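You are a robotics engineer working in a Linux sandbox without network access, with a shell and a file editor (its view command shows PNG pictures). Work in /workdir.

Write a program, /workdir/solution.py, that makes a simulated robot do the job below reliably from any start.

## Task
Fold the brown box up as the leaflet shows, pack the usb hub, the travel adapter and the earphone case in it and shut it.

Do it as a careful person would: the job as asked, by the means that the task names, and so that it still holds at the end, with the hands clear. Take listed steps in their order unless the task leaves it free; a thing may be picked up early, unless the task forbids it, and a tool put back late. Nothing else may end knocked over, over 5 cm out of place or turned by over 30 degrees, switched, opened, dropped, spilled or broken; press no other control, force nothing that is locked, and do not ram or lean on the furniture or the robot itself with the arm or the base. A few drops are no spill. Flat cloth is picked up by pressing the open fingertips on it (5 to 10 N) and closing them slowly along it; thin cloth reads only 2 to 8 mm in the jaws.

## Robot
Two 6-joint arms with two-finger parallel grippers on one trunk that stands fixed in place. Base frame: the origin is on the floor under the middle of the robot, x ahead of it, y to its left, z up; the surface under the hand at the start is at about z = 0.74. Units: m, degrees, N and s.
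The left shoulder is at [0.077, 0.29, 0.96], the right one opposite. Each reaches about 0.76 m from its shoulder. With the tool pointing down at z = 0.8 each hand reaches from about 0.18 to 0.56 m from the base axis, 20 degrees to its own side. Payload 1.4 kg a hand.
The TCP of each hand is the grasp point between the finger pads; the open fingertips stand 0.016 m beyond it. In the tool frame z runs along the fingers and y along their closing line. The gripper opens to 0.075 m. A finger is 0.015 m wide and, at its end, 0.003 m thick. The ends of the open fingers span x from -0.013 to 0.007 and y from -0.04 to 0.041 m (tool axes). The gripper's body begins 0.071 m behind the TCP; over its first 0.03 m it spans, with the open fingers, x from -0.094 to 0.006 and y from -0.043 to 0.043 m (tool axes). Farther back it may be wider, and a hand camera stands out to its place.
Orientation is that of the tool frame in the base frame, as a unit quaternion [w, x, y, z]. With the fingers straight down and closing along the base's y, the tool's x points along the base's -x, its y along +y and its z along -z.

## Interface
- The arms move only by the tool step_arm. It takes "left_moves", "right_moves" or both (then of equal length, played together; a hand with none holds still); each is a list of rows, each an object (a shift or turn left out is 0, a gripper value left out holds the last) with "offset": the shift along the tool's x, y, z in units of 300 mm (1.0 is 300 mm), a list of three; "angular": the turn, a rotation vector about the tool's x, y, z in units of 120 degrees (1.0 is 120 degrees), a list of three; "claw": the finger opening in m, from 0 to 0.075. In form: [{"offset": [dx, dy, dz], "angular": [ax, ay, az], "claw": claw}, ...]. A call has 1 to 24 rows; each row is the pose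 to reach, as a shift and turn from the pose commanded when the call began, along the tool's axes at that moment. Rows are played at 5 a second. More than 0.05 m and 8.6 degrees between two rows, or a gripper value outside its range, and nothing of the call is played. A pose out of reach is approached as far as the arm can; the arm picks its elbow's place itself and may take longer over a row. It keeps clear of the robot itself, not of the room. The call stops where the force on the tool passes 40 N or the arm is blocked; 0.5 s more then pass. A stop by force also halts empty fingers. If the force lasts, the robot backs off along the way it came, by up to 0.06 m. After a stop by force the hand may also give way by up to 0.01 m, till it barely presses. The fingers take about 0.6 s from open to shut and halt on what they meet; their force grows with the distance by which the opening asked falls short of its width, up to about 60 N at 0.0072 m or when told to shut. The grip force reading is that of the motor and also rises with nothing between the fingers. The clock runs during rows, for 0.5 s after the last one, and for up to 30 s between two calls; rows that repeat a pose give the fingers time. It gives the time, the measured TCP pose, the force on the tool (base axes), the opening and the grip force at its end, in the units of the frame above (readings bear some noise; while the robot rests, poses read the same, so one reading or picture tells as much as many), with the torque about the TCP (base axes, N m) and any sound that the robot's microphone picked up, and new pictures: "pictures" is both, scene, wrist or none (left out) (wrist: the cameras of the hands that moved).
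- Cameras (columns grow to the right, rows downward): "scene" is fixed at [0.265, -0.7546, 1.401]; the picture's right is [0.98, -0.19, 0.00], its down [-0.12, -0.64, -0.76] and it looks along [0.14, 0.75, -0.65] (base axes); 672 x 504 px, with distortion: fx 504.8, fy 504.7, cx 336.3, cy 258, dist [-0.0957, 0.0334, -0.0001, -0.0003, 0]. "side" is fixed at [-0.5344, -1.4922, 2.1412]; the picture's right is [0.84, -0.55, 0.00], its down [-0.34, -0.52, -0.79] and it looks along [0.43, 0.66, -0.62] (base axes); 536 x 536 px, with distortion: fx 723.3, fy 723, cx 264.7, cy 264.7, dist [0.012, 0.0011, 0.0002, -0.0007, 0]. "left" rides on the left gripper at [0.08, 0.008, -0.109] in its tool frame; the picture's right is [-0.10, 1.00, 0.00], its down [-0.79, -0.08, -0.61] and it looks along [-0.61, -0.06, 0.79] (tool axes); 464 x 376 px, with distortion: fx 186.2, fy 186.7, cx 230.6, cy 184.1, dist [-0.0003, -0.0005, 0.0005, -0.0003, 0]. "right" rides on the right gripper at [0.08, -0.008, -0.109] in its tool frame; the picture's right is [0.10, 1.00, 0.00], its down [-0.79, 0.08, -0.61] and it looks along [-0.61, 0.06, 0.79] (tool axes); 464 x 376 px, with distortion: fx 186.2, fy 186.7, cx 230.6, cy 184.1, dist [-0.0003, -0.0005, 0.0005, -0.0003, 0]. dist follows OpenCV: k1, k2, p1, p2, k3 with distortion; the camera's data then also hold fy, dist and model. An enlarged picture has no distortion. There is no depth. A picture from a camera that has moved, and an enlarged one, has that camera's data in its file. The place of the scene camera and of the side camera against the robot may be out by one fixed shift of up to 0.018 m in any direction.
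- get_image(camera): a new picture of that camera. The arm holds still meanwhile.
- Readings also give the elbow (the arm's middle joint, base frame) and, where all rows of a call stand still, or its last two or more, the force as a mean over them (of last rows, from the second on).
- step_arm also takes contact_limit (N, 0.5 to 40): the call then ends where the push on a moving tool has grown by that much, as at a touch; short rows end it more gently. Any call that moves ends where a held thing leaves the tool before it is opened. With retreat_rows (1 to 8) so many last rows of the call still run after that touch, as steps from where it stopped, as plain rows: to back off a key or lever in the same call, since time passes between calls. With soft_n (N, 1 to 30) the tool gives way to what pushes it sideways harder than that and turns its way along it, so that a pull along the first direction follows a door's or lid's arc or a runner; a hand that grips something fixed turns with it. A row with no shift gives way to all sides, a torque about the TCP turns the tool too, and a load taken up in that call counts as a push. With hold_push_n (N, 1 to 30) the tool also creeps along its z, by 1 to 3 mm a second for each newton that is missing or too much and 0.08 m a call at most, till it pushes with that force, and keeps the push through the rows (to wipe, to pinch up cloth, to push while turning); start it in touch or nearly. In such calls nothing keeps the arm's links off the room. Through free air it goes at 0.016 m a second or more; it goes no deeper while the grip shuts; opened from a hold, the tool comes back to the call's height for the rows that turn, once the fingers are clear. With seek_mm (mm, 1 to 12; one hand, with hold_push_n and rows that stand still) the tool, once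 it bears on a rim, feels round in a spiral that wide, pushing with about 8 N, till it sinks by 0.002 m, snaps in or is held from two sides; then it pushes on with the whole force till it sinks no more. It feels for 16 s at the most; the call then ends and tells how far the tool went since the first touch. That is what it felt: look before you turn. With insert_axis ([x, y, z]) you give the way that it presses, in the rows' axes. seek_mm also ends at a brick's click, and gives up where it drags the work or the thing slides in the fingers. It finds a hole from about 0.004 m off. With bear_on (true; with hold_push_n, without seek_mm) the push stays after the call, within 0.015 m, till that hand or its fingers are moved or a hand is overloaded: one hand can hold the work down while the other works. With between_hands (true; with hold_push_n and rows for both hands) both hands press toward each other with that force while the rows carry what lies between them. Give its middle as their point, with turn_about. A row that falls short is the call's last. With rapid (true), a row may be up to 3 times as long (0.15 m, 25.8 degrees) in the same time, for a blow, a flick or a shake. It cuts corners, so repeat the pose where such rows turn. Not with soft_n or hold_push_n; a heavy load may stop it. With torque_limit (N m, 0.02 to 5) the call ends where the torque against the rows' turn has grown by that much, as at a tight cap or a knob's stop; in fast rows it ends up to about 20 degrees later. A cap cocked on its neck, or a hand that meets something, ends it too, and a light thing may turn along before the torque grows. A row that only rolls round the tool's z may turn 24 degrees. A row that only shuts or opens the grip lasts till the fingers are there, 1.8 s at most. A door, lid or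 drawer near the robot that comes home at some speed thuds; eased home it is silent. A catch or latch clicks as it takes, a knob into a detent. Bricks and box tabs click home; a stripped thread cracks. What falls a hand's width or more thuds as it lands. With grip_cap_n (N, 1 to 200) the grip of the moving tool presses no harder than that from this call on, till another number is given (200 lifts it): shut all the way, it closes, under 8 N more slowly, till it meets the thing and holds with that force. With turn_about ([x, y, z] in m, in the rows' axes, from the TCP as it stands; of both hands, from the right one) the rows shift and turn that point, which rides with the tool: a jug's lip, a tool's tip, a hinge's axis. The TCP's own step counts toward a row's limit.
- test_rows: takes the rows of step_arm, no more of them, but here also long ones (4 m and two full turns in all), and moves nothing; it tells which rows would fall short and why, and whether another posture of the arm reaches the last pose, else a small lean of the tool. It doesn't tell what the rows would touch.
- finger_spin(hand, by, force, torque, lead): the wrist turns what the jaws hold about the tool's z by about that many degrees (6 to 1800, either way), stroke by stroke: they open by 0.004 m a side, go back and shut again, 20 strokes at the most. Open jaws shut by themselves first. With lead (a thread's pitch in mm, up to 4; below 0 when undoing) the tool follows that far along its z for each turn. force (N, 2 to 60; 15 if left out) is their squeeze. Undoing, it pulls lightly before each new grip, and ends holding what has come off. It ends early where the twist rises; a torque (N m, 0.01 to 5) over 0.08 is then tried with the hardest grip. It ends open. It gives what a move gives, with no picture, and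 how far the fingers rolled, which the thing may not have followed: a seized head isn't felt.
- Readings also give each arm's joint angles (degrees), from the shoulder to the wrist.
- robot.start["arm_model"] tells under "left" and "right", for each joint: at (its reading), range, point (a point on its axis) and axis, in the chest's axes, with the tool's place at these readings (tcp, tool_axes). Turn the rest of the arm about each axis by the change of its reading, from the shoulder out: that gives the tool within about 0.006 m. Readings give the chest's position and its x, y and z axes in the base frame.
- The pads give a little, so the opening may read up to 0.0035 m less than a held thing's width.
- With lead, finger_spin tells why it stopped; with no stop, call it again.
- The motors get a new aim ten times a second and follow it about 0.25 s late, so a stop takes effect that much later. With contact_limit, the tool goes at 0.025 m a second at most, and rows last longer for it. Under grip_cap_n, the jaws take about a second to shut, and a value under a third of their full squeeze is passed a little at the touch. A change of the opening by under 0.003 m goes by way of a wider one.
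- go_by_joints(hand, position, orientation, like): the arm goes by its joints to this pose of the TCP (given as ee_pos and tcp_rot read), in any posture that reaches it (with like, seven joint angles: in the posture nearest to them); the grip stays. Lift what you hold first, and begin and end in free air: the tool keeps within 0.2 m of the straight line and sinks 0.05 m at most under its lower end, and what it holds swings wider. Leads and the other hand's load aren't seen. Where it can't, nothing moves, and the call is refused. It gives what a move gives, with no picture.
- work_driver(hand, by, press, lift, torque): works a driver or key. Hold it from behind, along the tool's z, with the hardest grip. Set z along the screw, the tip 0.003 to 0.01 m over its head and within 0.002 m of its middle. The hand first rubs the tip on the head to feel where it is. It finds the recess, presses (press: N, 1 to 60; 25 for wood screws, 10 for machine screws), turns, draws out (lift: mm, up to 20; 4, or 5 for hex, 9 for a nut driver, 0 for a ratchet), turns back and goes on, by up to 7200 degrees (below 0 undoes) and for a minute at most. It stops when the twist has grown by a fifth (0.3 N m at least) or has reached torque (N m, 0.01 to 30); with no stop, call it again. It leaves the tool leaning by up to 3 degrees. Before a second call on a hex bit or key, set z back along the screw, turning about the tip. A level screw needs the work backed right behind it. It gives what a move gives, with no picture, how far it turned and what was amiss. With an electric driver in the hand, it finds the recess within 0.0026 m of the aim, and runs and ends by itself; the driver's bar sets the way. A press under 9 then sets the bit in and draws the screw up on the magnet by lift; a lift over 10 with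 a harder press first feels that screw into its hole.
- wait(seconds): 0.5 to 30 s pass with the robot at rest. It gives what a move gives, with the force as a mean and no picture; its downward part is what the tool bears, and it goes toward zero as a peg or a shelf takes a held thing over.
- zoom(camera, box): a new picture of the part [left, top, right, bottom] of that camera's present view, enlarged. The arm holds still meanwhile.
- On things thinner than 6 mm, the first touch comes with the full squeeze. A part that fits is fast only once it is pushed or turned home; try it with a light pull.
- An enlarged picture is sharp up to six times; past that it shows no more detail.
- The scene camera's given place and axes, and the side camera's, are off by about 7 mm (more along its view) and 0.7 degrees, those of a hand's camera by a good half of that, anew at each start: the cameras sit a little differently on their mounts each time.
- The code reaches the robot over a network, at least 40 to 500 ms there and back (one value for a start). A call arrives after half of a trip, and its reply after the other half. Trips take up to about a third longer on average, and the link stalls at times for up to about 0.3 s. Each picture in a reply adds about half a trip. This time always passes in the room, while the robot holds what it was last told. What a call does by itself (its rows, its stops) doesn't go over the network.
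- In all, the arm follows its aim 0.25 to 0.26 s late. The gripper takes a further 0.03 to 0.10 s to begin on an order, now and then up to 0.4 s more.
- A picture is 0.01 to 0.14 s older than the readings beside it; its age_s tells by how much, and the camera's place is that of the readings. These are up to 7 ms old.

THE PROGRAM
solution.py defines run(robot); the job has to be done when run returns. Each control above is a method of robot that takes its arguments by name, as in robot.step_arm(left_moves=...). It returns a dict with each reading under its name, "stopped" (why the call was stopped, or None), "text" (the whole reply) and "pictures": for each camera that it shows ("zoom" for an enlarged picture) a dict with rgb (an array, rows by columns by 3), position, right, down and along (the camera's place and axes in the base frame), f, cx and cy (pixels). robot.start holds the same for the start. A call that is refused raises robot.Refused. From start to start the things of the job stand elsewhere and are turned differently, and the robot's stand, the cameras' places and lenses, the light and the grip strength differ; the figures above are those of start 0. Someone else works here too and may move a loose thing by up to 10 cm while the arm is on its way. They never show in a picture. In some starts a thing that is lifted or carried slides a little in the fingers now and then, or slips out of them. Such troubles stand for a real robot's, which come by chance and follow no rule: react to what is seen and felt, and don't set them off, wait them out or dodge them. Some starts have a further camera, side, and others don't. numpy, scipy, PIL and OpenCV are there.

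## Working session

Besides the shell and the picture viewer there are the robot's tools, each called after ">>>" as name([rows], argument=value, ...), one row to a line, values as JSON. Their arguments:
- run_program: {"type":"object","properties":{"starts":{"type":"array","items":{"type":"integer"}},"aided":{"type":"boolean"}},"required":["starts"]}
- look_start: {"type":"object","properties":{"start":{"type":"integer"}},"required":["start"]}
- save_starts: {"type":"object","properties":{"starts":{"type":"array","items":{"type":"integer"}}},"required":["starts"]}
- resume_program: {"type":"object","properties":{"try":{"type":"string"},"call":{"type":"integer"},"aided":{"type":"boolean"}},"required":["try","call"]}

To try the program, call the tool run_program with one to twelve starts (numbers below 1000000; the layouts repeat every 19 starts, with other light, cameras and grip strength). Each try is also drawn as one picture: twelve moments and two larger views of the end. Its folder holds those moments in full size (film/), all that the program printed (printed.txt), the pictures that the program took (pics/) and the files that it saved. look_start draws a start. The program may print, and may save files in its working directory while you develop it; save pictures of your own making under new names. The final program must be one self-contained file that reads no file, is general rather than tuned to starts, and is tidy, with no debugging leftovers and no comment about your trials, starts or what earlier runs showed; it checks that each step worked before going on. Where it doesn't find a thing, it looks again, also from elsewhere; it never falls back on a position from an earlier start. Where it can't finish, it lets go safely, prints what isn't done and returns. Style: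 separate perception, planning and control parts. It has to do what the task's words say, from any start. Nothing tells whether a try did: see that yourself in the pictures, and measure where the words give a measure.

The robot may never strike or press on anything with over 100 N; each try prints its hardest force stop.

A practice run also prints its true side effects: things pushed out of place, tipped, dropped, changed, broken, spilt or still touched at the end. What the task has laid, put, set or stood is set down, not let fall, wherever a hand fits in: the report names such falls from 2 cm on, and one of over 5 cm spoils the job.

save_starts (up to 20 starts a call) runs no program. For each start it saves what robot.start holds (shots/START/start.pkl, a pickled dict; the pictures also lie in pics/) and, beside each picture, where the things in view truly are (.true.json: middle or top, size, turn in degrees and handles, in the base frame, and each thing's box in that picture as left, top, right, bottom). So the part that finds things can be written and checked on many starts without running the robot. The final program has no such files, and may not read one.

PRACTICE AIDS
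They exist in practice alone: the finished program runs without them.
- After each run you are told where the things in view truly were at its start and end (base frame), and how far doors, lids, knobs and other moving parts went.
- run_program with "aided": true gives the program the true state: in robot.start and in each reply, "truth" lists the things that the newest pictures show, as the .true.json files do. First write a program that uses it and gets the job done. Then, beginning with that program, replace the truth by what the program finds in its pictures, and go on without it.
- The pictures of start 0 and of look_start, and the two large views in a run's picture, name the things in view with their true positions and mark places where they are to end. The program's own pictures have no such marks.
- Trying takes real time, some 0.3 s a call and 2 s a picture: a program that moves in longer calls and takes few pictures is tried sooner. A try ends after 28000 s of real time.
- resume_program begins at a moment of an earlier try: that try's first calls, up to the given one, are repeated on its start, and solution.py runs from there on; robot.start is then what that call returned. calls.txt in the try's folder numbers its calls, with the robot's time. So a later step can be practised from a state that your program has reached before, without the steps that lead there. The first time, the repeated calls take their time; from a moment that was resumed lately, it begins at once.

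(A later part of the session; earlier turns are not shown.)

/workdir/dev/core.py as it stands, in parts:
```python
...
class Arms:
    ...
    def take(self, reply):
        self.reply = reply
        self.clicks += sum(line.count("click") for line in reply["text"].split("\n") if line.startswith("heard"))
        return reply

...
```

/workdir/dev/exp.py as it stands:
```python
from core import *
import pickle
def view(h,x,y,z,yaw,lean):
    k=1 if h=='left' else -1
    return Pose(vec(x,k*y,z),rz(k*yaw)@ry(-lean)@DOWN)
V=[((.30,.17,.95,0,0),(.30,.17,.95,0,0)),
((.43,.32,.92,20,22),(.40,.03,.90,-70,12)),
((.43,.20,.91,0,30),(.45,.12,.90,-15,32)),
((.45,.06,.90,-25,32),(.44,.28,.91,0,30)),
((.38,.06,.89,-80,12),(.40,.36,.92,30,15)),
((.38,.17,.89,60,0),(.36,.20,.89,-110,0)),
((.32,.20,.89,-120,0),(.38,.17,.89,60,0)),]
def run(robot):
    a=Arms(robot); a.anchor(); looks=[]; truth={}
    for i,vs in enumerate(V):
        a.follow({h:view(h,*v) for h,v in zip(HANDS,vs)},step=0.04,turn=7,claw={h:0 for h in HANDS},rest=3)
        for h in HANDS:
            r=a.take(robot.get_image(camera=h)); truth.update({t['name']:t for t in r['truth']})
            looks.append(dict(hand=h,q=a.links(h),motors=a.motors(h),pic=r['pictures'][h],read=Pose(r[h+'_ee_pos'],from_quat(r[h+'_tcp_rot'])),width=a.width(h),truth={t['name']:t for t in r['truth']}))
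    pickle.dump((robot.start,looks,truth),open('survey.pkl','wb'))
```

>>> run_program(starts=[10,11,12,13,14,15,16,17,18], aided=true)

```text
start 10: the program crashed; ended at 5 s after 4 calls; force stops 0; side effects: none; picture: runs/084_start10/film.png
truly, at the start (base frame, m): brown box middle [0.4, 0.048, 0.741], turned -162.0 degrees; usb hub middle [0.598, 0.205, 0.749], turned 95.0 degrees; brown box inside top [0.401, 0.046, 0.743], turned -162.0 degrees; travel adapter middle [0.577, 0.111, 0.754], turned 100.0 degrees; earphone case middle [0.59, -0.058, 0.754], turned -165.0 degrees; brown box inner wall middle [0.349, 0.21, 0.742], turned to -0.0 degrees (shut 90.0, open 0.0); brown box wall top middle [0.357, 0.182, 0.742], turned to -0.0 degrees (shut 90.0, open 0.0); brown box right side middle [0.298, 0.015, 0.741], turned to 0.0 degrees (shut 90.0, open 0.0); brown box right back ear middle [0.333, -0.091, 0.741], turned to 0.0 degrees (shut 90.0, open 0.0); brown box front wall middle [0.366, 0.155, 0.742], turned to -0.0 degrees (shut 90.0, open 0.0); brown box right front ear middle [0.264, 0.122, 0.741], turned to -0.0 degrees (shut 90.0, open 0.0); brown box left front ear middle [0.468, 0.188, 0.741], turned to 0.0 degrees (shut 90.0, open 0.0); brown box back wall middle [0.435, -0.059, 0.741], turned to -0.0 degrees (shut 90.0, open 0.0); brown box right lid wing middle [0.376, -0.193, 0.741], turned to 0.0 degrees (shut 90.0, open 0.0); brown box lid middle [0.467, -0.161, 0.741], turned to 0.0 degrees (shut 90.0, open 0.0); brown box left side middle [0.502, 0.081, 0.741], turned to -0.0 degrees (shut 90.0, open 0.0)
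truly, at the end (base frame, m): brown box middle [0.4, 0.048, 0.741], turned -162.0 degrees; usb hub middle [0.598, 0.205, 0.749], turned 95.0 degrees; brown box inside top [0.401, 0.046, 0.743], turned -162.0 degrees; travel adapter middle [0.577, 0.111, 0.754], turned 100.0 degrees; earphone case middle [0.59, -0.058, 0.754], turned -165.0 degrees; brown box right front ear middle [0.264, 0.122, 0.741], turned to -0.0 degrees (shut 90.0, open 0.0); brown box wall top middle [0.357, 0.182, 0.742], turned to -0.0 degrees (shut 90.0, open 0.0); brown box inner wall middle [0.349, 0.21, 0.742], turned to -0.0 degrees (shut 90.0, open 0.0); brown box front wall middle [0.366, 0.155, 0.742], turned to -0.0 degrees (shut 90.0, open 0.0); brown box right lid wing middle [0.376, -0.193, 0.741], turned to 0.0 degrees (shut 90.0, open 0.0); brown box right back ear middle [0.333, -0.091, 0.741], turned to 0.0 degrees (shut 90.0, open 0.0); brown box right side middle [0.298, 0.015, 0.741], turned to 0.0 degrees (shut 90.0, open 0.0); brown box lid middle [0.467, -0.161, 0.741], turned to 0.0 degrees (shut 90.0, open 0.0); brown box left front ear middle [0.468, 0.188, 0.741], turned to 0.0 degrees (shut 90.0, open 0.0); brown box back wall middle [0.435, -0.059, 0.741], turned to -0.0 degrees (shut 90.0, open 0.0); brown box lid flap middle [0.499, -0.258, 0.741], turned to 0.0 degrees (shut 90.0, open 0.0)
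truly, parts that move: brown box inner wall turns from 90 (shut) to 0 (open) degrees: -0 at the start, -0 to -0 on the way, -0 at the end; brown box wall top turns from 90 (shut) to 0 (open) degrees: -0 at the start, -0 to -0 on the way, -0 at the end; brown box right side turns from 90 (shut) to 0 (open) degrees: 0 at the start, 0 to 0 on the way, 0 at the end; brown box right back ear turns from 90 (shut) to 0 (open) degrees: 0 at the start, 0 to 0 on the way, 0 at the end; brown box front wall turns from 90 (shut) to 0 (open) degrees: -0 at the start, -0 to -0 on the way, -0 at the end; brown box right front ear turns from 90 (shut) to 0 (open) degrees: -0 at the start, -0 to -0 on the way, -0 at the end; brown box left front ear turns from 90 (shut) to 0 (open) degrees: 0 at the start, 0 to 0 on the way, 0 at the end; brown box back wall turns from 90 (shut) to 0 (open) degrees: -0 at the start, -0 to -0 on the way, -0 at the end
Traceback (most recent call last):
  File "/workdir/dev/exp.py", line 19, in run
    looks.append(dict(hand=h,q=a.links(h),motors=a.motors(h),pic=r['pictures'][h],read=Pose(r[h+'_ee_pos'],from_quat(r[h+'_tcp_rot'])),width=a.width(h),truth={t['name']:t for t in r['truth']}))
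                               ~~~~~~~^^^
  File "/workdir/dev/core.py", line 218, in links
    q = self.motors(hand)
  File "/workdir/dev/core.py", line 213, in motors
    read = Pose(r[hand + "_ee_pos"], from_quat(r[hand + "_tcp_rot"]))
                ~^^^^^^^^^^^^^^^^^^
KeyError: 'left_ee_pos'

start 11: the program crashed; ended at 5 s after 4 calls; force stops 0; side effects: none; picture: runs/084_start11/film.png
truly, at the start (base frame, m): brown box middle [0.341, 0.015, 0.741], turned -173.0 degrees; usb hub middle [0.574, 0.154, 0.749], turned -62.0 degrees; brown box inside top [0.341, 0.014, 0.743], turned -173.0 degrees; travel adapter middle [0.476, 0.306, 0.754], turned -91.0 degrees; earphone case middle [0.573, -0.025, 0.752], turned 65.0 degrees; brown box inner wall middle [0.321, 0.184, 0.741], turned to -0.0 degrees (shut 90.0, open 0.0); brown box back wall middle [0.354, -0.096, 0.741], turned to -0.0 degrees (shut 90.0, open 0.0); brown box wall top middle [0.324, 0.155, 0.741], turned to -0.0 degrees (shut 90.0, open 0.0); brown box right back ear middle [0.248, -0.108, 0.741], turned to 0.0 degrees (shut 90.0, open 0.0); brown box front wall middle [0.328, 0.127, 0.741], turned to -0.0 degrees (shut 90.0, open 0.0); brown box left front ear middle [0.434, 0.14, 0.741], turned to -0.0 degrees (shut 90.0, open 0.0); brown box lid middle [0.367, -0.202, 0.741], turned to 0.0 degrees (shut 90.0, open 0.0); brown box right lid wing middle [0.271, -0.217, 0.741], turned to 0.0 degrees (shut 90.0, open 0.0); brown box right side middle [0.234, 0.003, 0.741], turned to -0.0 degrees (shut 90.0, open 0.0); brown box left back ear middle [0.46, -0.083, 0.741], turned to 0.0 degrees (shut 90.0, open 0.0); brown box right front ear middle [0.221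, 0.114, 0.741], turned to -0.0 degrees (shut 90.0, open 0.0)
truly, at the end (base frame, m): brown box middle [0.341, 0.015, 0.741], turned -173.0 degrees; usb hub middle [0.574, 0.154, 0.749], turned -62.0 degrees; brown box inside top [0.341, 0.014, 0.743], turned -173.0 degrees; travel adapter middle [0.476, 0.306, 0.754], turned -91.0 degrees; earphone case middle [0.573, -0.025, 0.752], turned 65.0 degrees; brown box inner wall middle [0.321, 0.184, 0.741], turned to -0.0 degrees (shut 90.0, open 0.0); brown box wall top middle [0.324, 0.155, 0.741], turned to -0.0 degrees (shut 90.0, open 0.0); brown box front wall middle [0.328, 0.127, 0.741], turned to -0.0 degrees (shut 90.0, open 0.0); brown box right lid wing middle [0.271, -0.217, 0.741], turned to 0.0 degrees (shut 90.0, open 0.0); brown box lid middle [0.367, -0.202, 0.741], turned to 0.0 degrees (shut 90.0, open 0.0); brown box right back ear middle [0.248, -0.108, 0.741], turned to 0.0 degrees (shut 90.0, open 0.0); brown box back wall middle [0.354, -0.096, 0.741], turned to -0.0 degrees (shut 90.0, open 0.0); brown box right front ear middle [0.221, 0.114, 0.741], turned to -0.0 degrees (shut 90.0, open 0.0); brown box left front ear middle [0.434, 0.14, 0.741], turned to -0.0 degrees (shut 90.0, open 0.0); brown box lid flap middle [0.379, -0.304, 0.741], turned to 0.0 degrees (shut 90.0, open 0.0); brown box left lid wing middle [0.463, -0.194, 0.741], turned to 0.0 degrees (shut 90.0, open 0.0)
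truly, parts that move: brown box inner wall turns from 90 (shut) to 0 (open) degrees: -0 at the start, -0 to -0 on the way, -0 at the end; brown box back wall turns from 90 (shut) to 0 (open) degrees: -0 at the start, -0 to -0 on the way, -0 at the end; brown box wall top turns from 90 (shut) to 0 (open) degrees: -0 at the start, -0 to -0 on the way, -0 at the end; brown box right back ear turns from 90 (shut) to 0 (open) degrees: 0 at the start, 0 to 0 on the way, 0 at the end; brown box front wall turns from 90 (shut) to 0 (open) degrees: -0 at the start, -0 to -0 on the way, -0 at the end; brown box left front ear turns from 90 (shut) to 0 (open) degrees: -0 at the start, -0 to -0 on the way, -0 at the end; brown box lid turns from 90 (shut) to 0 (open) degrees: 0 at the start, 0 to 0 on the way, 0 at the end; brown box right lid wing turns from 90 (shut) to 0 (open) degrees: 0 at the start, 0 to 0 on the way, 0 at the end
Traceback (most recent call last):
  File "/workdir/dev/exp.py", line 19, in run
    looks.append(dict(hand=h,q=a.links(h),motors=a.motors(h),pic=r['pictures'][h],read=Pose(r[h+'_ee_pos'],from_quat(r[h+'_tcp_rot'])),width=a.width(h),truth={t['name']:t for t in r['truth']}))
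                               ~~~~~~~^^^
  File "/workdir/dev/core.py", line 218, in links
    q = self.motors(hand)
  File "/workdir/dev/core.py", line 213, in motors
    read = Pose(r[hand + "_ee_pos"], from_quat(r[hand + "_tcp_rot"]))
                ~^^^^^^^^^^^^^^^^^^
KeyError: 'left_ee_pos'

start 12: the program crashed; ended at 4 s after 4 calls; force stops 0; side effects: none; picture: runs/084_start12/film.png
truly, at the start (base frame, m): brown box middle [0.355, 0.055, 0.741], turned 169.0 degrees; usb hub middle [0.532, 0.189, 0.749], turned 80.0 degrees; brown box inside top [0.355, 0.054, 0.743], turned 169.0 degrees; travel adapter middle [0.547, -0.201, 0.754], turned -66.0 degrees; earphone case middle [0.515, 0.053, 0.754], turned -49.0 degrees; brown box front wall middle [0.377, 0.166, 0.741], turned to 0.0 degrees (shut 90.0, open 0.0); brown box back wall middle [0.334, -0.055, 0.741], turned to -0.0 degrees (shut 90.0, open 0.0); brown box wall top middle [0.383, 0.194, 0.741], turned to 0.0 degrees (shut 90.0, open 0.0); brown box inner wall middle [0.388, 0.222, 0.741], turned to 0.0 degrees (shut 90.0, open 0.0); brown box lid middle [0.313, -0.16, 0.741], turned to -0.0 degrees (shut 90.0, open 0.0); brown box right front ear middle [0.272, 0.186, 0.741], turned to 0.0 degrees (shut 90.0, open 0.0); brown box right back ear middle [0.229, -0.034, 0.741], turned to 0.0 degrees (shut 90.0, open 0.0); brown box left back ear middle [0.439, -0.075, 0.742], turned to 0.0 degrees (shut 90.0, open 0.0); brown box right lid wing middle [0.218, -0.144, 0.741], turned to 0.0 degrees (shut 90.0, open 0.0); brown box left lid wing middle [0.408, -0.182, 0.741], turned to 0.0 degrees (shut 90.0, open 0.0); brown box left front ear middle [0.482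, 0.145, 0.742], turned to 0.0 degrees (shut 90.0, open 0.0)
truly, at the end (base frame, m): brown box middle [0.355, 0.055, 0.741], turned 169.0 degrees; usb hub middle [0.532, 0.189, 0.749], turned 80.0 degrees; brown box inside top [0.355, 0.054, 0.743], turned 169.0 degrees; travel adapter middle [0.547, -0.201, 0.754], turned -66.0 degrees; earphone case middle [0.515, 0.053, 0.754], turned -49.0 degrees; brown box lid middle [0.313, -0.16, 0.741], turned to -0.0 degrees (shut 90.0, open 0.0); brown box right front ear middle [0.272, 0.186, 0.741], turned to 0.0 degrees (shut 90.0, open 0.0); brown box front wall middle [0.377, 0.166, 0.741], turned to 0.0 degrees (shut 90.0, open 0.0); brown box right lid wing middle [0.218, -0.144, 0.741], turned to 0.0 degrees (shut 90.0, open 0.0); brown box wall top middle [0.383, 0.194, 0.741], turned to 0.0 degrees (shut 90.0, open 0.0); brown box lid flap middle [0.293, -0.26, 0.741], turned to 0.0 degrees (shut 90.0, open 0.0); brown box inner wall middle [0.388, 0.222, 0.741], turned to 0.0 degrees (shut 90.0, open 0.0); brown box right side middle [0.25, 0.076, 0.741], turned to 0.0 degrees (shut 90.0, open 0.0); brown box left lid wing middle [0.408, -0.182, 0.741], turned to 0.0 degrees (shut 90.0, open 0.0); brown box back wall middle [0.334, -0.055, 0.741], turned to -0.0 degrees (shut 90.0, open 0.0); brown box right back ear middle [0.229, -0.034, 0.741], turned to 0.0 degrees (shut 90.0, open 0.0)
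truly, parts that move: brown box front wall turns from 90 (shut) to 0 (open) degrees: 0 at the start, 0 to 0 on the way, 0 at the end; brown box back wall turns from 90 (shut) to 0 (open) degrees: -0 at the start, -0 to -0 on the way, -0 at the end; brown box wall top turns from 90 (shut) to 0 (open) degrees: 0 at the start, 0 to 0 on the way, 0 at the end; brown box inner wall turns from 90 (shut) to 0 (open) degrees: 0 at the start, 0 to 0 on the way, 0 at the end; brown box lid turns from 90 (shut) to 0 (open) degrees: -0 at the start, -0 to -0 on the way, -0 at the end; brown box right front ear turns from 90 (shut) to 0 (open) degrees: 0 at the start, 0 to 0 on the way, 0 at the end; brown box right back ear turns from 90 (shut) to 0 (open) degrees: 0 at the start, 0 to 0 on the way, 0 at the end; brown box left back ear turns from 90 (shut) to 0 (open) degrees: 0 at the start, 0 to 0 on the way, 0 at the end
Traceback (most recent call last):
  File "/workdir/dev/exp.py", line 19, in run
    looks.append(dict(hand=h,q=a.links(h),motors=a.motors(h),pic=r['pictures'][h],read=Pose(r[h+'_ee_pos'],from_quat(r[h+'_tcp_rot'])),width=a.width(h),truth={t['name']:t for t in r['truth']}))
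                               ~~~~~~~^^^
  File "/workdir/dev/core.py", line 218, in links
    q = self.motors(hand)
  File "/workdir/dev/core.py", line 213, in motors
    read = Pose(r[hand + "_ee_pos"], from_quat(r[hand + "_tcp_rot"]))
                ~^^^^^^^^^^^^^^^^^^
KeyError: 'left_ee_pos'

start 13: the program crashed; ended at 4 s after 4 calls; force stops 0; side effects: none; picture: runs/084_start13/film.png
truly, at the start (base frame, m): brown box middle [0.303, 0.1, 0.741], turned -158.0 degrees; usb hub middle [0.482, 0.266, 0.749], turned 13.0 degrees; brown box inside top [0.304, 0.099, 0.743], turned -158.0 degrees; travel adapter middle [0.514, 0.019, 0.754], turned -86.0 degrees; earphone case middle [0.524, -0.258, 0.752], turned 42.0 degrees; brown box right back ear middle [0.246, -0.043, 0.741], turned to 0.0 degrees (shut 90.0, open 0.0); brown box front wall middle [0.261, 0.204, 0.741], turned to -0.0 degrees (shut 90.0, open 0.0); brown box wall top middle [0.25, 0.231, 0.741], turned to -0.0 degrees (shut 90.0, open 0.0); brown box right lid wing middle [0.297, -0.142, 0.741], turned to 0.0 degrees (shut 90.0, open 0.0); brown box inner wall middle [0.239, 0.257, 0.741], turned to -0.0 degrees (shut 90.0, open 0.0); brown box left front ear middle [0.359, 0.245, 0.741], turned to -0.0 degrees (shut 90.0, open 0.0); brown box left side middle [0.402, 0.141, 0.741], turned to -0.0 degrees (shut 90.0, open 0.0); brown box back wall middle [0.345, -0.004, 0.741], turned to -0.0 degrees (shut 90.0, open 0.0); brown box right front ear middle [0.161, 0.164, 0.741], turned to -0.0 degrees (shut 90.0, open 0.0); brown box lid middle [0.386, -0.103, 0.741], turned to 0.0 degrees (shut 90.0, open 0.0); brown box right side middle [0.204, 0.06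, 0.741], turned to -0.0 degrees (shut 90.0, open 0.0)
truly, at the end (base frame, m): brown box middle [0.303, 0.1, 0.741], turned -158.0 degrees; usb hub middle [0.482, 0.266, 0.749], turned 13.0 degrees; brown box inside top [0.304, 0.099, 0.743], turned -158.0 degrees; travel adapter middle [0.514, 0.019, 0.754], turned -86.0 degrees; earphone case middle [0.524, -0.258, 0.752], turned 42.0 degrees; brown box right lid wing middle [0.297, -0.142, 0.741], turned to 0.0 degrees (shut 90.0, open 0.0); brown box front wall middle [0.261, 0.204, 0.741], turned to -0.0 degrees (shut 90.0, open 0.0); brown box wall top middle [0.25, 0.231, 0.741], turned to -0.0 degrees (shut 90.0, open 0.0); brown box left front ear middle [0.359, 0.245, 0.741], turned to -0.0 degrees (shut 90.0, open 0.0); brown box inner wall middle [0.239, 0.257, 0.741], turned to -0.0 degrees (shut 90.0, open 0.0); brown box left side middle [0.402, 0.141, 0.741], turned to -0.0 degrees (shut 90.0, open 0.0); brown box lid middle [0.386, -0.103, 0.741], turned to 0.0 degrees (shut 90.0, open 0.0); brown box lid flap middle [0.425, -0.197, 0.741], turned to 0.0 degrees (shut 90.0, open 0.0); brown box right back ear middle [0.246, -0.043, 0.741], turned to 0.0 degrees (shut 90.0, open 0.0); brown box right front ear middle [0.161, 0.164, 0.741], turned to -0.0 degrees (shut 90.0, open 0.0); brown box right side middle [0.204, 0.06, 0.741], turned to -0.0 degrees (shut 90.0, open 0.0)
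truly, parts that move: brown box right back ear turns from 90 (shut) to 0 (open) degrees: 0 at the start, 0 to 0 on the way, 0 at the end; brown box front wall turns from 90 (shut) to 0 (open) degrees: -0 at the start, -0 to -0 on the way, -0 at the end; brown box wall top turns from 90 (shut) to 0 (open) degrees: -0 at the start, -0 to -0 on the way, -0 at the end; brown box right lid wing turns from 90 (shut) to 0 (open) degrees: 0 at the start, 0 to 0 on the way, 0 at the end; brown box inner wall turns from 90 (shut) to 0 (open) degrees: -0 at the start, -0 to -0 on the way, -0 at the end; brown box left front ear turns from 90 (shut) to 0 (open) degrees: -0 at the start, -0 to -0 on the way, -0 at the end; brown box left side turns from 90 (shut) to 0 (open) degrees: -0 at the start, -0 to -0 on the way, -0 at the end; brown box back wall turns from 90 (shut) to 0 (open) degrees: -0 at the start, -0 to -0 on the way, -0 at the end
Traceback (most recent call last):
  File "/workdir/dev/exp.py", line 19, in run
    looks.append(dict(hand=h,q=a.links(h),motors=a.motors(h),pic=r['pictures'][h],read=Pose(r[h+'_ee_pos'],from_quat(r[h+'_tcp_rot'])),width=a.width(h),truth={t['name']:t for t in r['truth']}))
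                               ~~~~~~~^^^
  File "/workdir/dev/core.py", line 218, in links
    q = self.motors(hand)
  File "/workdir/dev/core.py", line 213, in motors
    read = Pose(r[hand + "_ee_pos"], from_quat(r[hand + "_tcp_rot"]))
                ~^^^^^^^^^^^^^^^^^^
KeyError: 'left_ee_pos'

start 14: the program crashed; ended at 5 s after 4 calls; force stops 0; side effects: none; picture: runs/084_start14/film.png
truly, at the start (base frame, m): brown box middle [0.381, 0.022, 0.742], turned -162.0 degrees; usb hub middle [0.549, -0.068, 0.752], turned 108.0 degrees; brown box inside top [0.381, 0.02, 0.743], turned -162.0 degrees; travel adapter middle [0.558, -0.278, 0.756], turned -99.0 degrees; earphone case middle [0.489, -0.25, 0.755], turned 83.0 degrees; lattice grid middle [0.362, -0.545, 0.749], turned 0.0 degrees; brown box right front ear middle [0.244, 0.095, 0.742], turned to -0.0 degrees (shut 90.0, open 0.0); brown box right side middle [0.279, -0.012, 0.742], turned to -0.0 degrees (shut 90.0, open 0.0); brown box front wall middle [0.345, 0.128, 0.742], turned to -0.0 degrees (shut 90.0, open 0.0); brown box wall top middle [0.336, 0.156, 0.742], turned to -0.0 degrees (shut 90.0, open 0.0); brown box inner wall middle [0.327, 0.183, 0.742], turned to -0.0 degrees (shut 90.0, open 0.0); brown box right back ear middle [0.315, -0.118, 0.741], turned to 0.0 degrees (shut 90.0, open 0.0); brown box left front ear middle [0.447, 0.163, 0.741], turned to 0.0 degrees (shut 90.0, open 0.0); brown box left side middle [0.482, 0.056, 0.741], turned to -0.0 degrees (shut 90.0, open 0.0); brown box back wall middle [0.416, -0.085, 0.741], turned to -0.0 degrees (shut 90.0, open 0.0); brown box right lid wing middle [0.359, -0.22, 0.741], turned to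 0.0 degrees (shut 90.0, open 0.0)
truly, at the end (base frame, m): brown box middle [0.381, 0.022, 0.742], turned -162.0 degrees; usb hub middle [0.549, -0.068, 0.752], turned 108.0 degrees; brown box inside top [0.381, 0.02, 0.743], turned -162.0 degrees; travel adapter middle [0.558, -0.278, 0.756], turned -99.0 degrees; earphone case middle [0.489, -0.25, 0.755], turned 83.0 degrees; brown box inner wall middle [0.327, 0.183, 0.742], turned to -0.0 degrees (shut 90.0, open 0.0); brown box wall top middle [0.336, 0.156, 0.742], turned to -0.0 degrees (shut 90.0, open 0.0); brown box right back ear middle [0.315, -0.118, 0.741], turned to 0.0 degrees (shut 90.0, open 0.0); brown box front wall middle [0.345, 0.128, 0.742], turned to -0.0 degrees (shut 90.0, open 0.0); brown box right lid wing middle [0.359, -0.22, 0.741], turned to 0.0 degrees (shut 90.0, open 0.0); brown box right front ear middle [0.244, 0.095, 0.742], turned to -0.0 degrees (shut 90.0, open 0.0); brown box back wall middle [0.416, -0.085, 0.741], turned to -0.0 degrees (shut 90.0, open 0.0); brown box left front ear middle [0.447, 0.163, 0.741], turned to 0.0 degrees (shut 90.0, open 0.0); brown box lid middle [0.45, -0.186, 0.741], turned to -0.0 degrees (shut 90.0, open 0.0); brown box right side middle [0.279, -0.012, 0.742], turned to -0.0 degrees (shut 90.0, open 0.0); brown box left side middle [0.482, 0.056, 0.741], turned to -0.0 degrees (shut 90.0, open 0.0)
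truly, parts that move: brown box right front ear turns from 90 (shut) to 0 (open) degrees: -0 at the start, -0 to -0 on the way, -0 at the end; brown box right side turns from 90 (shut) to 0 (open) degrees: -0 at the start, -0 to -0 on the way, -0 at the end; brown box front wall turns from 90 (shut) to 0 (open) degrees: -0 at the start, -0 to -0 on the way, -0 at the end; brown box wall top turns from 90 (shut) to 0 (open) degrees: -0 at the start, -0 to -0 on the way, -0 at the end; brown box inner wall turns from 90 (shut) to 0 (open) degrees: -0 at the start, -0 to -0 on the way, -0 at the end; brown box right back ear turns from 90 (shut) to 0 (open) degrees: 0 at the start, 0 to 0 on the way, 0 at the end; brown box left front ear turns from 90 (shut) to 0 (open) degrees: 0 at the start, 0 to 0 on the way, 0 at the end; brown box left side turns from 90 (shut) to 0 (open) degrees: -0 at the start, -0 to -0 on the way, -0 at the end
Traceback (most recent call last):
  File "/workdir/dev/exp.py", line 19, in run
    looks.append(dict(hand=h,q=a.links(h),motors=a.motors(h),pic=r['pictures'][h],read=Pose(r[h+'_ee_pos'],from_quat(r[h+'_tcp_rot'])),width=a.width(h),truth={t['name']:t for t in r['truth']}))
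                               ~~~~~~~^^^
  File "/workdir/dev/core.py", line 218, in links
    q = self.motors(hand)
  File "/workdir/dev/core.py", line 213, in motors
    read = Pose(r[hand + "_ee_pos"], from_quat(r[hand + "_tcp_rot"]))
                ~^^^^^^^^^^^^^^^^^^
KeyError: 'left_ee_pos'

start 15: the program crashed; ended at 6 s after 4 calls; force stops 0; side effects: none; picture: runs/084_start15/film.png
truly, at the start (base frame, m): brown box middle [0.372, 0.149, 0.742], turned -161.0 degrees; usb hub middle [0.513, 0.419, 0.749], turned 18.0 degrees; brown box inside top [0.373, 0.148, 0.743], turned -161.0 degrees; travel adapter middle [0.546, 0.028, 0.756], turned 121.0 degrees; earphone case middle [0.518, -0.13, 0.755], turned 125.0 degrees; brown box wall top middle [0.327, 0.283, 0.742], turned to 0.0 degrees (shut 90.0, open 0.0); brown box inner wall middle [0.318, 0.31, 0.742], turned to 0.0 degrees (shut 90.0, open 0.0); lattice grid middle [0.362, -0.395, 0.749], turned 0.0 degrees; brown box front wall middle [0.336, 0.256, 0.742], turned to -0.0 degrees (shut 90.0, open 0.0); brown box left front ear middle [0.438, 0.29, 0.741], turned to 0.0 degrees (shut 90.0, open 0.0); brown box right front ear middle [0.235, 0.222, 0.742], turned to -0.0 degrees (shut 90.0, open 0.0); brown box left side middle [0.474, 0.183, 0.741], turned to 0.0 degrees (shut 90.0, open 0.0); brown box right side middle [0.271, 0.115, 0.742], turned to -0.0 degrees (shut 90.0, open 0.0); brown box back wall middle [0.408, 0.043, 0.741], turned to -0.0 degrees (shut 90.0, open 0.0); brown box left back ear middle [0.509, 0.077, 0.741], turned to 0.0 degrees (shut 90.0, open 0.0); brown box right back ear middle [0.306, 0.009, 0.742], turned to 0.0 degrees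 (shut 90.0, open 0.0)
truly, at the end (base frame, m): brown box middle [0.372, 0.149, 0.742], turned -161.0 degrees; usb hub middle [0.513, 0.419, 0.749], turned 18.0 degrees; brown box inside top [0.373, 0.148, 0.743], turned -161.0 degrees; travel adapter middle [0.546, 0.028, 0.756], turned 121.0 degrees; earphone case middle [0.518, -0.13, 0.755], turned 125.0 degrees; brown box right side middle [0.271, 0.115, 0.742], turned to -0.0 degrees (shut 90.0, open 0.0); brown box right front ear middle [0.235, 0.222, 0.742], turned to -0.0 degrees (shut 90.0, open 0.0); brown box front wall middle [0.336, 0.256, 0.742], turned to -0.0 degrees (shut 90.0, open 0.0); brown box right lid wing middle [0.351, -0.093, 0.741], turned to 0.0 degrees (shut 90.0, open 0.0); brown box wall top middle [0.327, 0.283, 0.742], turned to 0.0 degrees (shut 90.0, open 0.0); brown box inner wall middle [0.318, 0.31, 0.742], turned to 0.0 degrees (shut 90.0, open 0.0); brown box right back ear middle [0.306, 0.009, 0.742], turned to 0.0 degrees (shut 90.0, open 0.0); brown box back wall middle [0.408, 0.043, 0.741], turned to -0.0 degrees (shut 90.0, open 0.0); brown box left side middle [0.474, 0.183, 0.741], turned to 0.0 degrees (shut 90.0, open 0.0); brown box lid flap middle [0.475, -0.156, 0.741], turned to -0.0 degrees (shut 90.0, open 0.0); brown box left front ear middle [0.438, 0.29, 0.741], turned to 0.0 degrees (shut 90.0, open 0.0)
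truly, parts that move: brown box wall top turns from 90 (shut) to 0 (open) degrees: 0 at the start, 0 to 0 on the way, 0 at the end; brown box inner wall turns from 90 (shut) to 0 (open) degrees: 0 at the start, 0 to 0 on the way, 0 at the end; brown box front wall turns from 90 (shut) to 0 (open) degrees: -0 at the start, -0 to -0 on the way, -0 at the end; brown box left front ear turns from 90 (shut) to 0 (open) degrees: 0 at the start, 0 to 0 on the way, 0 at the end; brown box right front ear turns from 90 (shut) to 0 (open) degrees: -0 at the start, -0 to -0 on the way, -0 at the end; brown box left side turns from 90 (shut) to 0 (open) degrees: 0 at the start, 0 to 0 on the way, 0 at the end; brown box right side turns from 90 (shut) to 0 (open) degrees: -0 at the start, -0 to -0 on the way, -0 at the end; brown box back wall turns from 90 (shut) to 0 (open) degrees: -0 at the start, -0 to -0 on the way, -0 at the end
Traceback (most recent call last):
  File "/workdir/dev/exp.py", line 19, in run
    looks.append(dict(hand=h,q=a.links(h),motors=a.motors(h),pic=r['pictures'][h],read=Pose(r[h+'_ee_pos'],from_quat(r[h+'_tcp_rot'])),width=a.width(h),truth={t['name']:t for t in r['truth']}))
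                               ~~~~~~~^^^
  File "/workdir/dev/core.py", line 218, in links
    q = self.motors(hand)
  File "/workdir/dev/core.py", line 213, in motors
    read = Pose(r[hand + "_ee_pos"], from_quat(r[hand + "_tcp_rot"]))
                ~^^^^^^^^^^^^^^^^^^
KeyError: 'left_ee_pos'

start 16: the program crashed; ended at 4 s after 4 calls; force stops 0; side effects: none; picture: runs/084_start16/film.png
truly, at the start (base frame, m): brown box middle [0.355, -0.095, 0.742], turned -168.0 degrees; usb hub middle [0.513, 0.123, 0.749], turned -105.0 degrees; brown box inside top [0.356, -0.097, 0.743], turned -168.0 degrees; travel adapter middle [0.546, -0.008, 0.754], turned 177.0 degrees; earphone case middle [0.516, -0.25, 0.754], turned -59.0 degrees; brown box back wall middle [0.378, -0.205, 0.742], turned to -0.0 degrees (shut 90.0, open 0.0); brown box right back ear middle [0.273, -0.226, 0.741], turned to 0.0 degrees (shut 90.0, open 0.0); brown box inner wall middle [0.32, 0.071, 0.742], turned to -0.0 degrees (shut 90.0, open 0.0); brown box wall top middle [0.326, 0.043, 0.742], turned to -0.0 degrees (shut 90.0, open 0.0); brown box right front ear middle [0.227, -0.007, 0.741], turned to 0.0 degrees (shut 90.0, open 0.0); brown box right side middle [0.25, -0.117, 0.741], turned to 0.0 degrees (shut 90.0, open 0.0); brown box front wall middle [0.332, 0.015, 0.742], turned to -0.0 degrees (shut 90.0, open 0.0); brown box lid middle [0.4, -0.31, 0.742], turned to 0.0 degrees (shut 90.0, open 0.0); brown box left back ear middle [0.483, -0.182, 0.742], turned to 0.0 degrees (shut 90.0, open 0.0); brown box right lid wing middle [0.306, -0.333, 0.742], turned to -0.0 degrees (shut 90.0, open 0.0); brown box left side middle [0.46, -0.073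, 0.742], turned to -0.0 degrees (shut 90.0, open 0.0)
truly, at the end (base frame, m): brown box middle [0.355, -0.095, 0.742], turned -168.0 degrees; usb hub middle [0.513, 0.123, 0.749], turned -105.0 degrees; brown box inside top [0.356, -0.097, 0.743], turned -168.0 degrees; travel adapter middle [0.546, -0.008, 0.754], turned 177.0 degrees; earphone case middle [0.516, -0.25, 0.754], turned -59.0 degrees; brown box right back ear middle [0.273, -0.226, 0.741], turned to 0.0 degrees (shut 90.0, open 0.0); brown box right side middle [0.25, -0.117, 0.741], turned to 0.0 degrees (shut 90.0, open 0.0); brown box back wall middle [0.378, -0.205, 0.742], turned to -0.0 degrees (shut 90.0, open 0.0); brown box inner wall middle [0.32, 0.071, 0.742], turned to -0.0 degrees (shut 90.0, open 0.0); brown box wall top middle [0.326, 0.043, 0.742], turned to -0.0 degrees (shut 90.0, open 0.0); brown box right lid wing middle [0.306, -0.333, 0.742], turned to -0.0 degrees (shut 90.0, open 0.0); brown box front wall middle [0.332, 0.015, 0.742], turned to -0.0 degrees (shut 90.0, open 0.0); brown box lid middle [0.4, -0.31, 0.742], turned to 0.0 degrees (shut 90.0, open 0.0); brown box left back ear middle [0.483, -0.182, 0.742], turned to 0.0 degrees (shut 90.0, open 0.0); brown box right front ear middle [0.227, -0.007, 0.741], turned to 0.0 degrees (shut 90.0, open 0.0); brown box left side middle [0.46, -0.073, 0.742], turned to -0.0 degrees (shut 90.0, open 0.0)
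truly, parts that move: brown box back wall turns from 90 (shut) to 0 (open) degrees: -0 at the start, -0 to -0 on the way, -0 at the end; brown box right back ear turns from 90 (shut) to 0 (open) degrees: 0 at the start, 0 to 0 on the way, 0 at the end; brown box inner wall turns from 90 (shut) to 0 (open) degrees: -0 at the start, -0 to -0 on the way, -0 at the end; brown box wall top turns from 90 (shut) to 0 (open) degrees: -0 at the start, -0 to -0 on the way, -0 at the end; brown box right front ear turns from 90 (shut) to 0 (open) degrees: 0 at the start, 0 to 0 on the way, 0 at the end; brown box right side turns from 90 (shut) to 0 (open) degrees: 0 at the start, 0 to 0 on the way, 0 at the end; brown box front wall turns from 90 (shut) to 0 (open) degrees: -0 at the start, -0 to -0 on the way, -0 at the end; brown box lid turns from 90 (shut) to 0 (open) degrees: 0 at the start, 0 to 0 on the way, 0 at the end
Traceback (most recent call last):
  File "/workdir/dev/exp.py", line 19, in run
    looks.append(dict(hand=h,q=a.links(h),motors=a.motors(h),pic=r['pictures'][h],read=Pose(r[h+'_ee_pos'],from_quat(r[h+'_tcp_rot'])),width=a.width(h),truth={t['name']:t for t in r['truth']}))
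                               ~~~~~~~^^^
  File "/workdir/dev/core.py", line 218, in links
    q = self.motors(hand)
  File "/workdir/dev/core.py", line 213, in motors
    read = Pose(r[hand + "_ee_pos"], from_quat(r[hand + "_tcp_rot"]))
                ~^^^^^^^^^^^^^^^^^^
KeyError: 'left_ee_pos'

start 17: the program crashed; ended at 4 s after 4 calls; force stops 0; side effects: none; picture: runs/084_start17/film.png
truly, at the start (base frame, m): brown box middle [0.361, 0.14, 0.742], turned 166.0 degrees; usb hub middle [0.538, 0.159, 0.751], turned 18.0 degrees; brown box inside top [0.361, 0.138, 0.743], turned 166.0 degrees; travel adapter middle [0.543, 0.067, 0.754], turned -134.0 degrees; earphone case middle [0.53, -0.146, 0.752], turned -69.0 degrees; brown box lid middle [0.308, -0.073, 0.742], turned to 0.0 degrees (shut 90.0, open 0.0); brown box right lid wing middle [0.214, -0.052, 0.741], turned to 0.0 degrees (shut 90.0, open 0.0); brown box back wall middle [0.334, 0.031, 0.742], turned to -0.0 degrees (shut 90.0, open 0.0); brown box front wall middle [0.389, 0.249, 0.742], turned to 0.0 degrees (shut 90.0, open 0.0); brown box right back ear middle [0.231, 0.058, 0.742], turned to -0.0 degrees (shut 90.0, open 0.0); brown box wall top middle [0.396, 0.277, 0.742], turned to -0.0 degrees (shut 90.0, open 0.0); brown box right front ear middle [0.285, 0.275, 0.741], turned to 0.0 degrees (shut 90.0, open 0.0); brown box lid flap middle [0.284, -0.172, 0.741], turned to 0.0 degrees (shut 90.0, open 0.0); brown box inner wall middle [0.402, 0.305, 0.742], turned to -0.0 degrees (shut 90.0, open 0.0); brown box left lid wing middle [0.401, -0.099, 0.742], turned to -0.0 degrees (shut 90.0, open 0.0); brown box right side middle [0.257, 0.166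, 0.742], turned to 0.0 degrees (shut 90.0, open 0.0)
truly, at the end (base frame, m): brown box middle [0.361, 0.14, 0.742], turned 166.0 degrees; usb hub middle [0.538, 0.159, 0.751], turned 18.0 degrees; brown box inside top [0.361, 0.138, 0.743], turned 166.0 degrees; travel adapter middle [0.543, 0.067, 0.754], turned -134.0 degrees; earphone case middle [0.53, -0.146, 0.752], turned -69.0 degrees; brown box lid flap middle [0.284, -0.172, 0.741], turned to 0.0 degrees (shut 90.0, open 0.0); brown box right side middle [0.257, 0.166, 0.742], turned to 0.0 degrees (shut 90.0, open 0.0); brown box lid middle [0.308, -0.073, 0.742], turned to 0.0 degrees (shut 90.0, open 0.0); brown box right front ear middle [0.285, 0.275, 0.741], turned to 0.0 degrees (shut 90.0, open 0.0); brown box right back ear middle [0.231, 0.058, 0.742], turned to -0.0 degrees (shut 90.0, open 0.0); brown box left lid wing middle [0.401, -0.099, 0.742], turned to -0.0 degrees (shut 90.0, open 0.0); brown box front wall middle [0.389, 0.249, 0.742], turned to 0.0 degrees (shut 90.0, open 0.0); brown box back wall middle [0.334, 0.031, 0.742], turned to -0.0 degrees (shut 90.0, open 0.0); brown box right lid wing middle [0.214, -0.052, 0.741], turned to 0.0 degrees (shut 90.0, open 0.0); brown box wall top middle [0.396, 0.277, 0.742], turned to -0.0 degrees (shut 90.0, open 0.0); brown box left side middle [0.465, 0.114, 0.741], turned to -0.0 degrees (shut 90.0, open 0.0)
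truly, parts that move: brown box lid turns from 90 (shut) to 0 (open) degrees: 0 at the start, 0 to 0 on the way, 0 at the end; brown box right lid wing turns from 90 (shut) to 0 (open) degrees: 0 at the start, 0 to 0 on the way, 0 at the end; brown box back wall turns from 90 (shut) to 0 (open) degrees: -0 at the start, -0 to -0 on the way, -0 at the end; brown box front wall turns from 90 (shut) to 0 (open) degrees: 0 at the start, 0 to 0 on the way, 0 at the end; brown box right back ear turns from 90 (shut) to 0 (open) degrees: -0 at the start, -0 to -0 on the way, -0 at the end; brown box wall top turns from 90 (shut) to 0 (open) degrees: -0 at the start, -0 to -0 on the way, -0 at the end; brown box right front ear turns from 90 (shut) to 0 (open) degrees: 0 at the start, 0 to 0 on the way, 0 at the end; brown box lid flap turns from 90 (shut) to 0 (open) degrees: 0 at the start, 0 to 0 on the way, 0 at the end
Traceback (most recent call last):
  File "/workdir/dev/exp.py", line 19, in run
    looks.append(dict(hand=h,q=a.links(h),motors=a.motors(h),pic=r['pictures'][h],read=Pose(r[h+'_ee_pos'],from_quat(r[h+'_tcp_rot'])),width=a.width(h),truth={t['name']:t for t in r['truth']}))
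                               ~~~~~~~^^^
  File "/workdir/dev/core.py", line 218, in links
    q = self.motors(hand)
  File "/workdir/dev/core.py", line 213, in motors
    read = Pose(r[hand + "_ee_pos"], from_quat(r[hand + "_tcp_rot"]))
                ~^^^^^^^^^^^^^^^^^^
KeyError: 'left_ee_pos'

start 18: the program crashed; ended at 4 s after 4 calls; force stops 0; side effects: none; picture: runs/084_start18/film.png
truly, at the start (base frame, m): brown box middle [0.32, 0.05, 0.741], turned 178.0 degrees; usb hub middle [0.53, 0.223, 0.749], turned -22.0 degrees; brown box inside top [0.32, 0.049, 0.743], turned 178.0 degrees; travel adapter middle [0.522, 0.045, 0.754], turned -100.0 degrees; earphone case middle [0.527, -0.077, 0.752], turned -64.0 degrees; brown box back wall middle [0.317, -0.062, 0.741], turned to -0.0 degrees (shut 90.0, open 0.0); brown box inner wall middle [0.324, 0.22, 0.741], turned to 0.0 degrees (shut 90.0, open 0.0); brown box wall top middle [0.323, 0.192, 0.741], turned to -0.0 degrees (shut 90.0, open 0.0); brown box front wall middle [0.323, 0.163, 0.741], turned to -0.0 degrees (shut 90.0, open 0.0); brown box lid middle [0.314, -0.169, 0.741], turned to 0.0 degrees (shut 90.0, open 0.0); brown box left back ear middle [0.424, -0.064, 0.741], turned to 0.0 degrees (shut 90.0, open 0.0); brown box right back ear middle [0.21, -0.058, 0.741], turned to 0.0 degrees (shut 90.0, open 0.0); brown box left front ear middle [0.43, 0.16, 0.741], turned to -0.0 degrees (shut 90.0, open 0.0); brown box left lid wing middle [0.41, -0.175, 0.741], turned to 0.0 degrees (shut 90.0, open 0.0); brown box right front ear middle [0.216, 0.166, 0.741], turned to -0.0 degrees (shut 90.0, open 0.0); brown box right lid wing middle [0.217, -0.169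, 0.741], turned to 0.0 degrees (shut 90.0, open 0.0)
truly, at the end (base frame, m): brown box middle [0.32, 0.05, 0.741], turned 178.0 degrees; usb hub middle [0.53, 0.223, 0.749], turned -22.0 degrees; brown box inside top [0.32, 0.049, 0.743], turned 178.0 degrees; travel adapter middle [0.522, 0.045, 0.754], turned -100.0 degrees; earphone case middle [0.527, -0.077, 0.752], turned -64.0 degrees; brown box lid middle [0.314, -0.169, 0.741], turned to 0.0 degrees (shut 90.0, open 0.0); brown box front wall middle [0.323, 0.163, 0.741], turned to -0.0 degrees (shut 90.0, open 0.0); brown box wall top middle [0.323, 0.192, 0.741], turned to -0.0 degrees (shut 90.0, open 0.0); brown box inner wall middle [0.324, 0.22, 0.741], turned to 0.0 degrees (shut 90.0, open 0.0); brown box right front ear middle [0.216, 0.166, 0.741], turned to -0.0 degrees (shut 90.0, open 0.0); brown box right lid wing middle [0.217, -0.169, 0.741], turned to 0.0 degrees (shut 90.0, open 0.0); brown box lid flap middle [0.311, -0.271, 0.741], turned to 0.0 degrees (shut 90.0, open 0.0); brown box back wall middle [0.317, -0.062, 0.741], turned to -0.0 degrees (shut 90.0, open 0.0); brown box left lid wing middle [0.41, -0.175, 0.741], turned to 0.0 degrees (shut 90.0, open 0.0); brown box left front ear middle [0.43, 0.16, 0.741], turned to -0.0 degrees (shut 90.0, open 0.0); brown box right back ear middle [0.21, -0.058, 0.741], turned to 0.0 degrees (shut 90.0, open 0.0)
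truly, parts that move: brown box back wall turns from 90 (shut) to 0 (open) degrees: -0 at the start, -0 to -0 on the way, -0 at the end; brown box inner wall turns from 90 (shut) to 0 (open) degrees: 0 at the start, 0 to 0 on the way, 0 at the end; brown box wall top turns from 90 (shut) to 0 (open) degrees: -0 at the start, -0 to -0 on the way, -0 at the end; brown box front wall turns from 90 (shut) to 0 (open) degrees: -0 at the start, -0 to -0 on the way, -0 at the end; brown box lid turns from 90 (shut) to 0 (open) degrees: 0 at the start, 0 to 0 on the way, 0 at the end; brown box left back ear turns from 90 (shut) to 0 (open) degrees: 0 at the start, 0 to 0 on the way, 0 at the end; brown box right back ear turns from 90 (shut) to 0 (open) degrees: 0 at the start, 0 to 0 on the way, 0 at the end; brown box left front ear turns from 90 (shut) to 0 (open) degrees: -0 at the start, -0 to -0 on the way, -0 at the end
Traceback (most recent call last):
  File "/workdir/dev/exp.py", line 19, in run
    looks.append(dict(hand=h,q=a.links(h),motors=a.motors(h),pic=r['pictures'][h],read=Pose(r[h+'_ee_pos'],from_quat(r[h+'_tcp_rot'])),width=a.width(h),truth={t['name']:t for t in r['truth']}))
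                               ~~~~~~~^^^
  File "/workdir/dev/core.py", line 218, in links
    q = self.motors(hand)
  File "/workdir/dev/core.py", line 213, in motors
    read = Pose(r[hand + "_ee_pos"], from_quat(r[hand + "_tcp_rot"]))
                ~^^^^^^^^^^^^^^^^^^
KeyError: 'left_ee_pos'
```

```bash
cd /workdir; python - <<'E'
s=open('dev/exp.py').read()
s=s.replace("r=a.take(robot.get_image(camera=h));","r=robot.get_image(camera=h); r={**a.reply,**r};")
open('dev/exp.py','w').write(s)
E
```

```text
(no output)
```

>>> run_program(starts=[3], aided=true)

```text
start 3: the program ran to its end; ended at 32 s after 25 calls; force stops 0; side effects: none; picture: runs/085_start3/film.png
truly, at the start (base frame, m): brown box middle [0.379, 0.28, 0.742], turned -178.0 degrees; usb hub middle [0.511, 0.24, 0.752], turned -107.0 degrees; brown box inside top [0.379, 0.279, 0.743], turned -178.0 degrees; travel adapter middle [0.526, 0.134, 0.756], turned -147.0 degrees; earphone case middle [0.533, 0.007, 0.752], turned -94.0 degrees; brown box right lid wing middle [0.292, 0.054, 0.741], turned to 0.0 degrees (shut 90.0, open 0.0); brown box lid flap middle [0.392, -0.041, 0.742], turned to -0.0 degrees (shut 90.0, open 0.0); brown box lid middle [0.388, 0.061, 0.742], turned to -0.0 degrees (shut 90.0, open 0.0); brown box right back ear middle [0.277, 0.164, 0.741], turned to 0.0 degrees (shut 90.0, open 0.0); brown box right side middle [0.272, 0.276, 0.742], turned to 0.0 degrees (shut 90.0, open 0.0); brown box right front ear middle [0.268, 0.388, 0.742], turned to -0.0 degrees (shut 90.0, open 0.0); brown box back wall middle [0.384, 0.168, 0.742], turned to 0.0 degrees (shut 90.0, open 0.0); brown box front wall middle [0.375, 0.392,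 0.742], turned to -0.0 degrees (shut 90.0, open 0.0); brown box left lid wing middle [0.485, 0.062, 0.742], turned to 0.0 degrees (shut 90.0, open 0.0); brown box wall top middle [0.374, 0.421, 0.742], turned to -0.0 degrees (shut 90.0, open 0.0); brown box inner wall middle [0.373, 0.45, 0.742], turned to -0.0 degrees (shut 90.0, open 0.0)
truly, at the end (base frame, m): brown box middle [0.379, 0.28, 0.742], turned -178.0 degrees; usb hub middle [0.511, 0.24, 0.752], turned -107.0 degrees; brown box inside top [0.379, 0.279, 0.743], turned -178.0 degrees; travel adapter middle [0.526, 0.134, 0.756], turned -147.0 degrees; earphone case middle [0.533, 0.007, 0.752], turned -94.0 degrees; brown box right back ear middle [0.277, 0.164, 0.741], turned to 0.0 degrees (shut 90.0, open 0.0); brown box back wall middle [0.384, 0.168, 0.742], turned to 0.0 degrees (shut 90.0, open 0.0); brown box right side middle [0.272, 0.276, 0.742], turned to 0.0 degrees (shut 90.0, open 0.0); brown box lid flap middle [0.392, -0.041, 0.742], turned to -0.0 degrees (shut 90.0, open 0.0); brown box right lid wing middle [0.292, 0.054, 0.741], turned to 0.0 degrees (shut 90.0, open 0.0); brown box lid middle [0.388, 0.061, 0.742], turned to -0.0 degrees (shut 90.0, open 0.0); brown box left back ear middle [0.491, 0.173, 0.741], turned to -0.0 degrees (shut 90.0, open 0.0); brown box left side middle [0.487, 0.285, 0.741], turned to -0.0 degrees (shut 90.0, open 0.0); brown box right front ear middle [0.268, 0.388, 0.742], turned to -0.0 degrees (shut 90.0, open 0.0); brown box front wall middle [0.375, 0.392, 0.742], turned to -0.0 degrees (shut 90.0, open 0.0); brown box left lid wing middle [0.485, 0.062, 0.742], turned to 0.0 degrees (shut 90.0, open 0.0)
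truly, parts that move: brown box right lid wing turns from 90 (shut) to 0 (open) degrees: 0 at the start, 0 to 0 on the way, 0 at the end; brown box lid flap turns from 90 (shut) to 0 (open) degrees: -0 at the start, -0 to -0 on the way, -0 at the end; brown box lid turns from 90 (shut) to 0 (open) degrees: -0 at the start, -0 to -0 on the way, -0 at the end; brown box right back ear turns from 90 (shut) to 0 (open) degrees: 0 at the start, 0 to 0 on the way, 0 at the end; brown box right side turns from 90 (shut) to 0 (open) degrees: 0 at the start, 0 to 0 on the way, 0 at the end; brown box right front ear turns from 90 (shut) to 0 (open) degrees: -0 at the start, -0 to -0 on the way, -0 at the end; brown box back wall turns from 90 (shut) to 0 (open) degrees: 0 at the start, 0 to 0 on the way, 0 at the end; brown box front wall turns from 90 (shut) to 0 (open) degrees: -0 at the start, -0 to -0 on the way, -0 at the end
```

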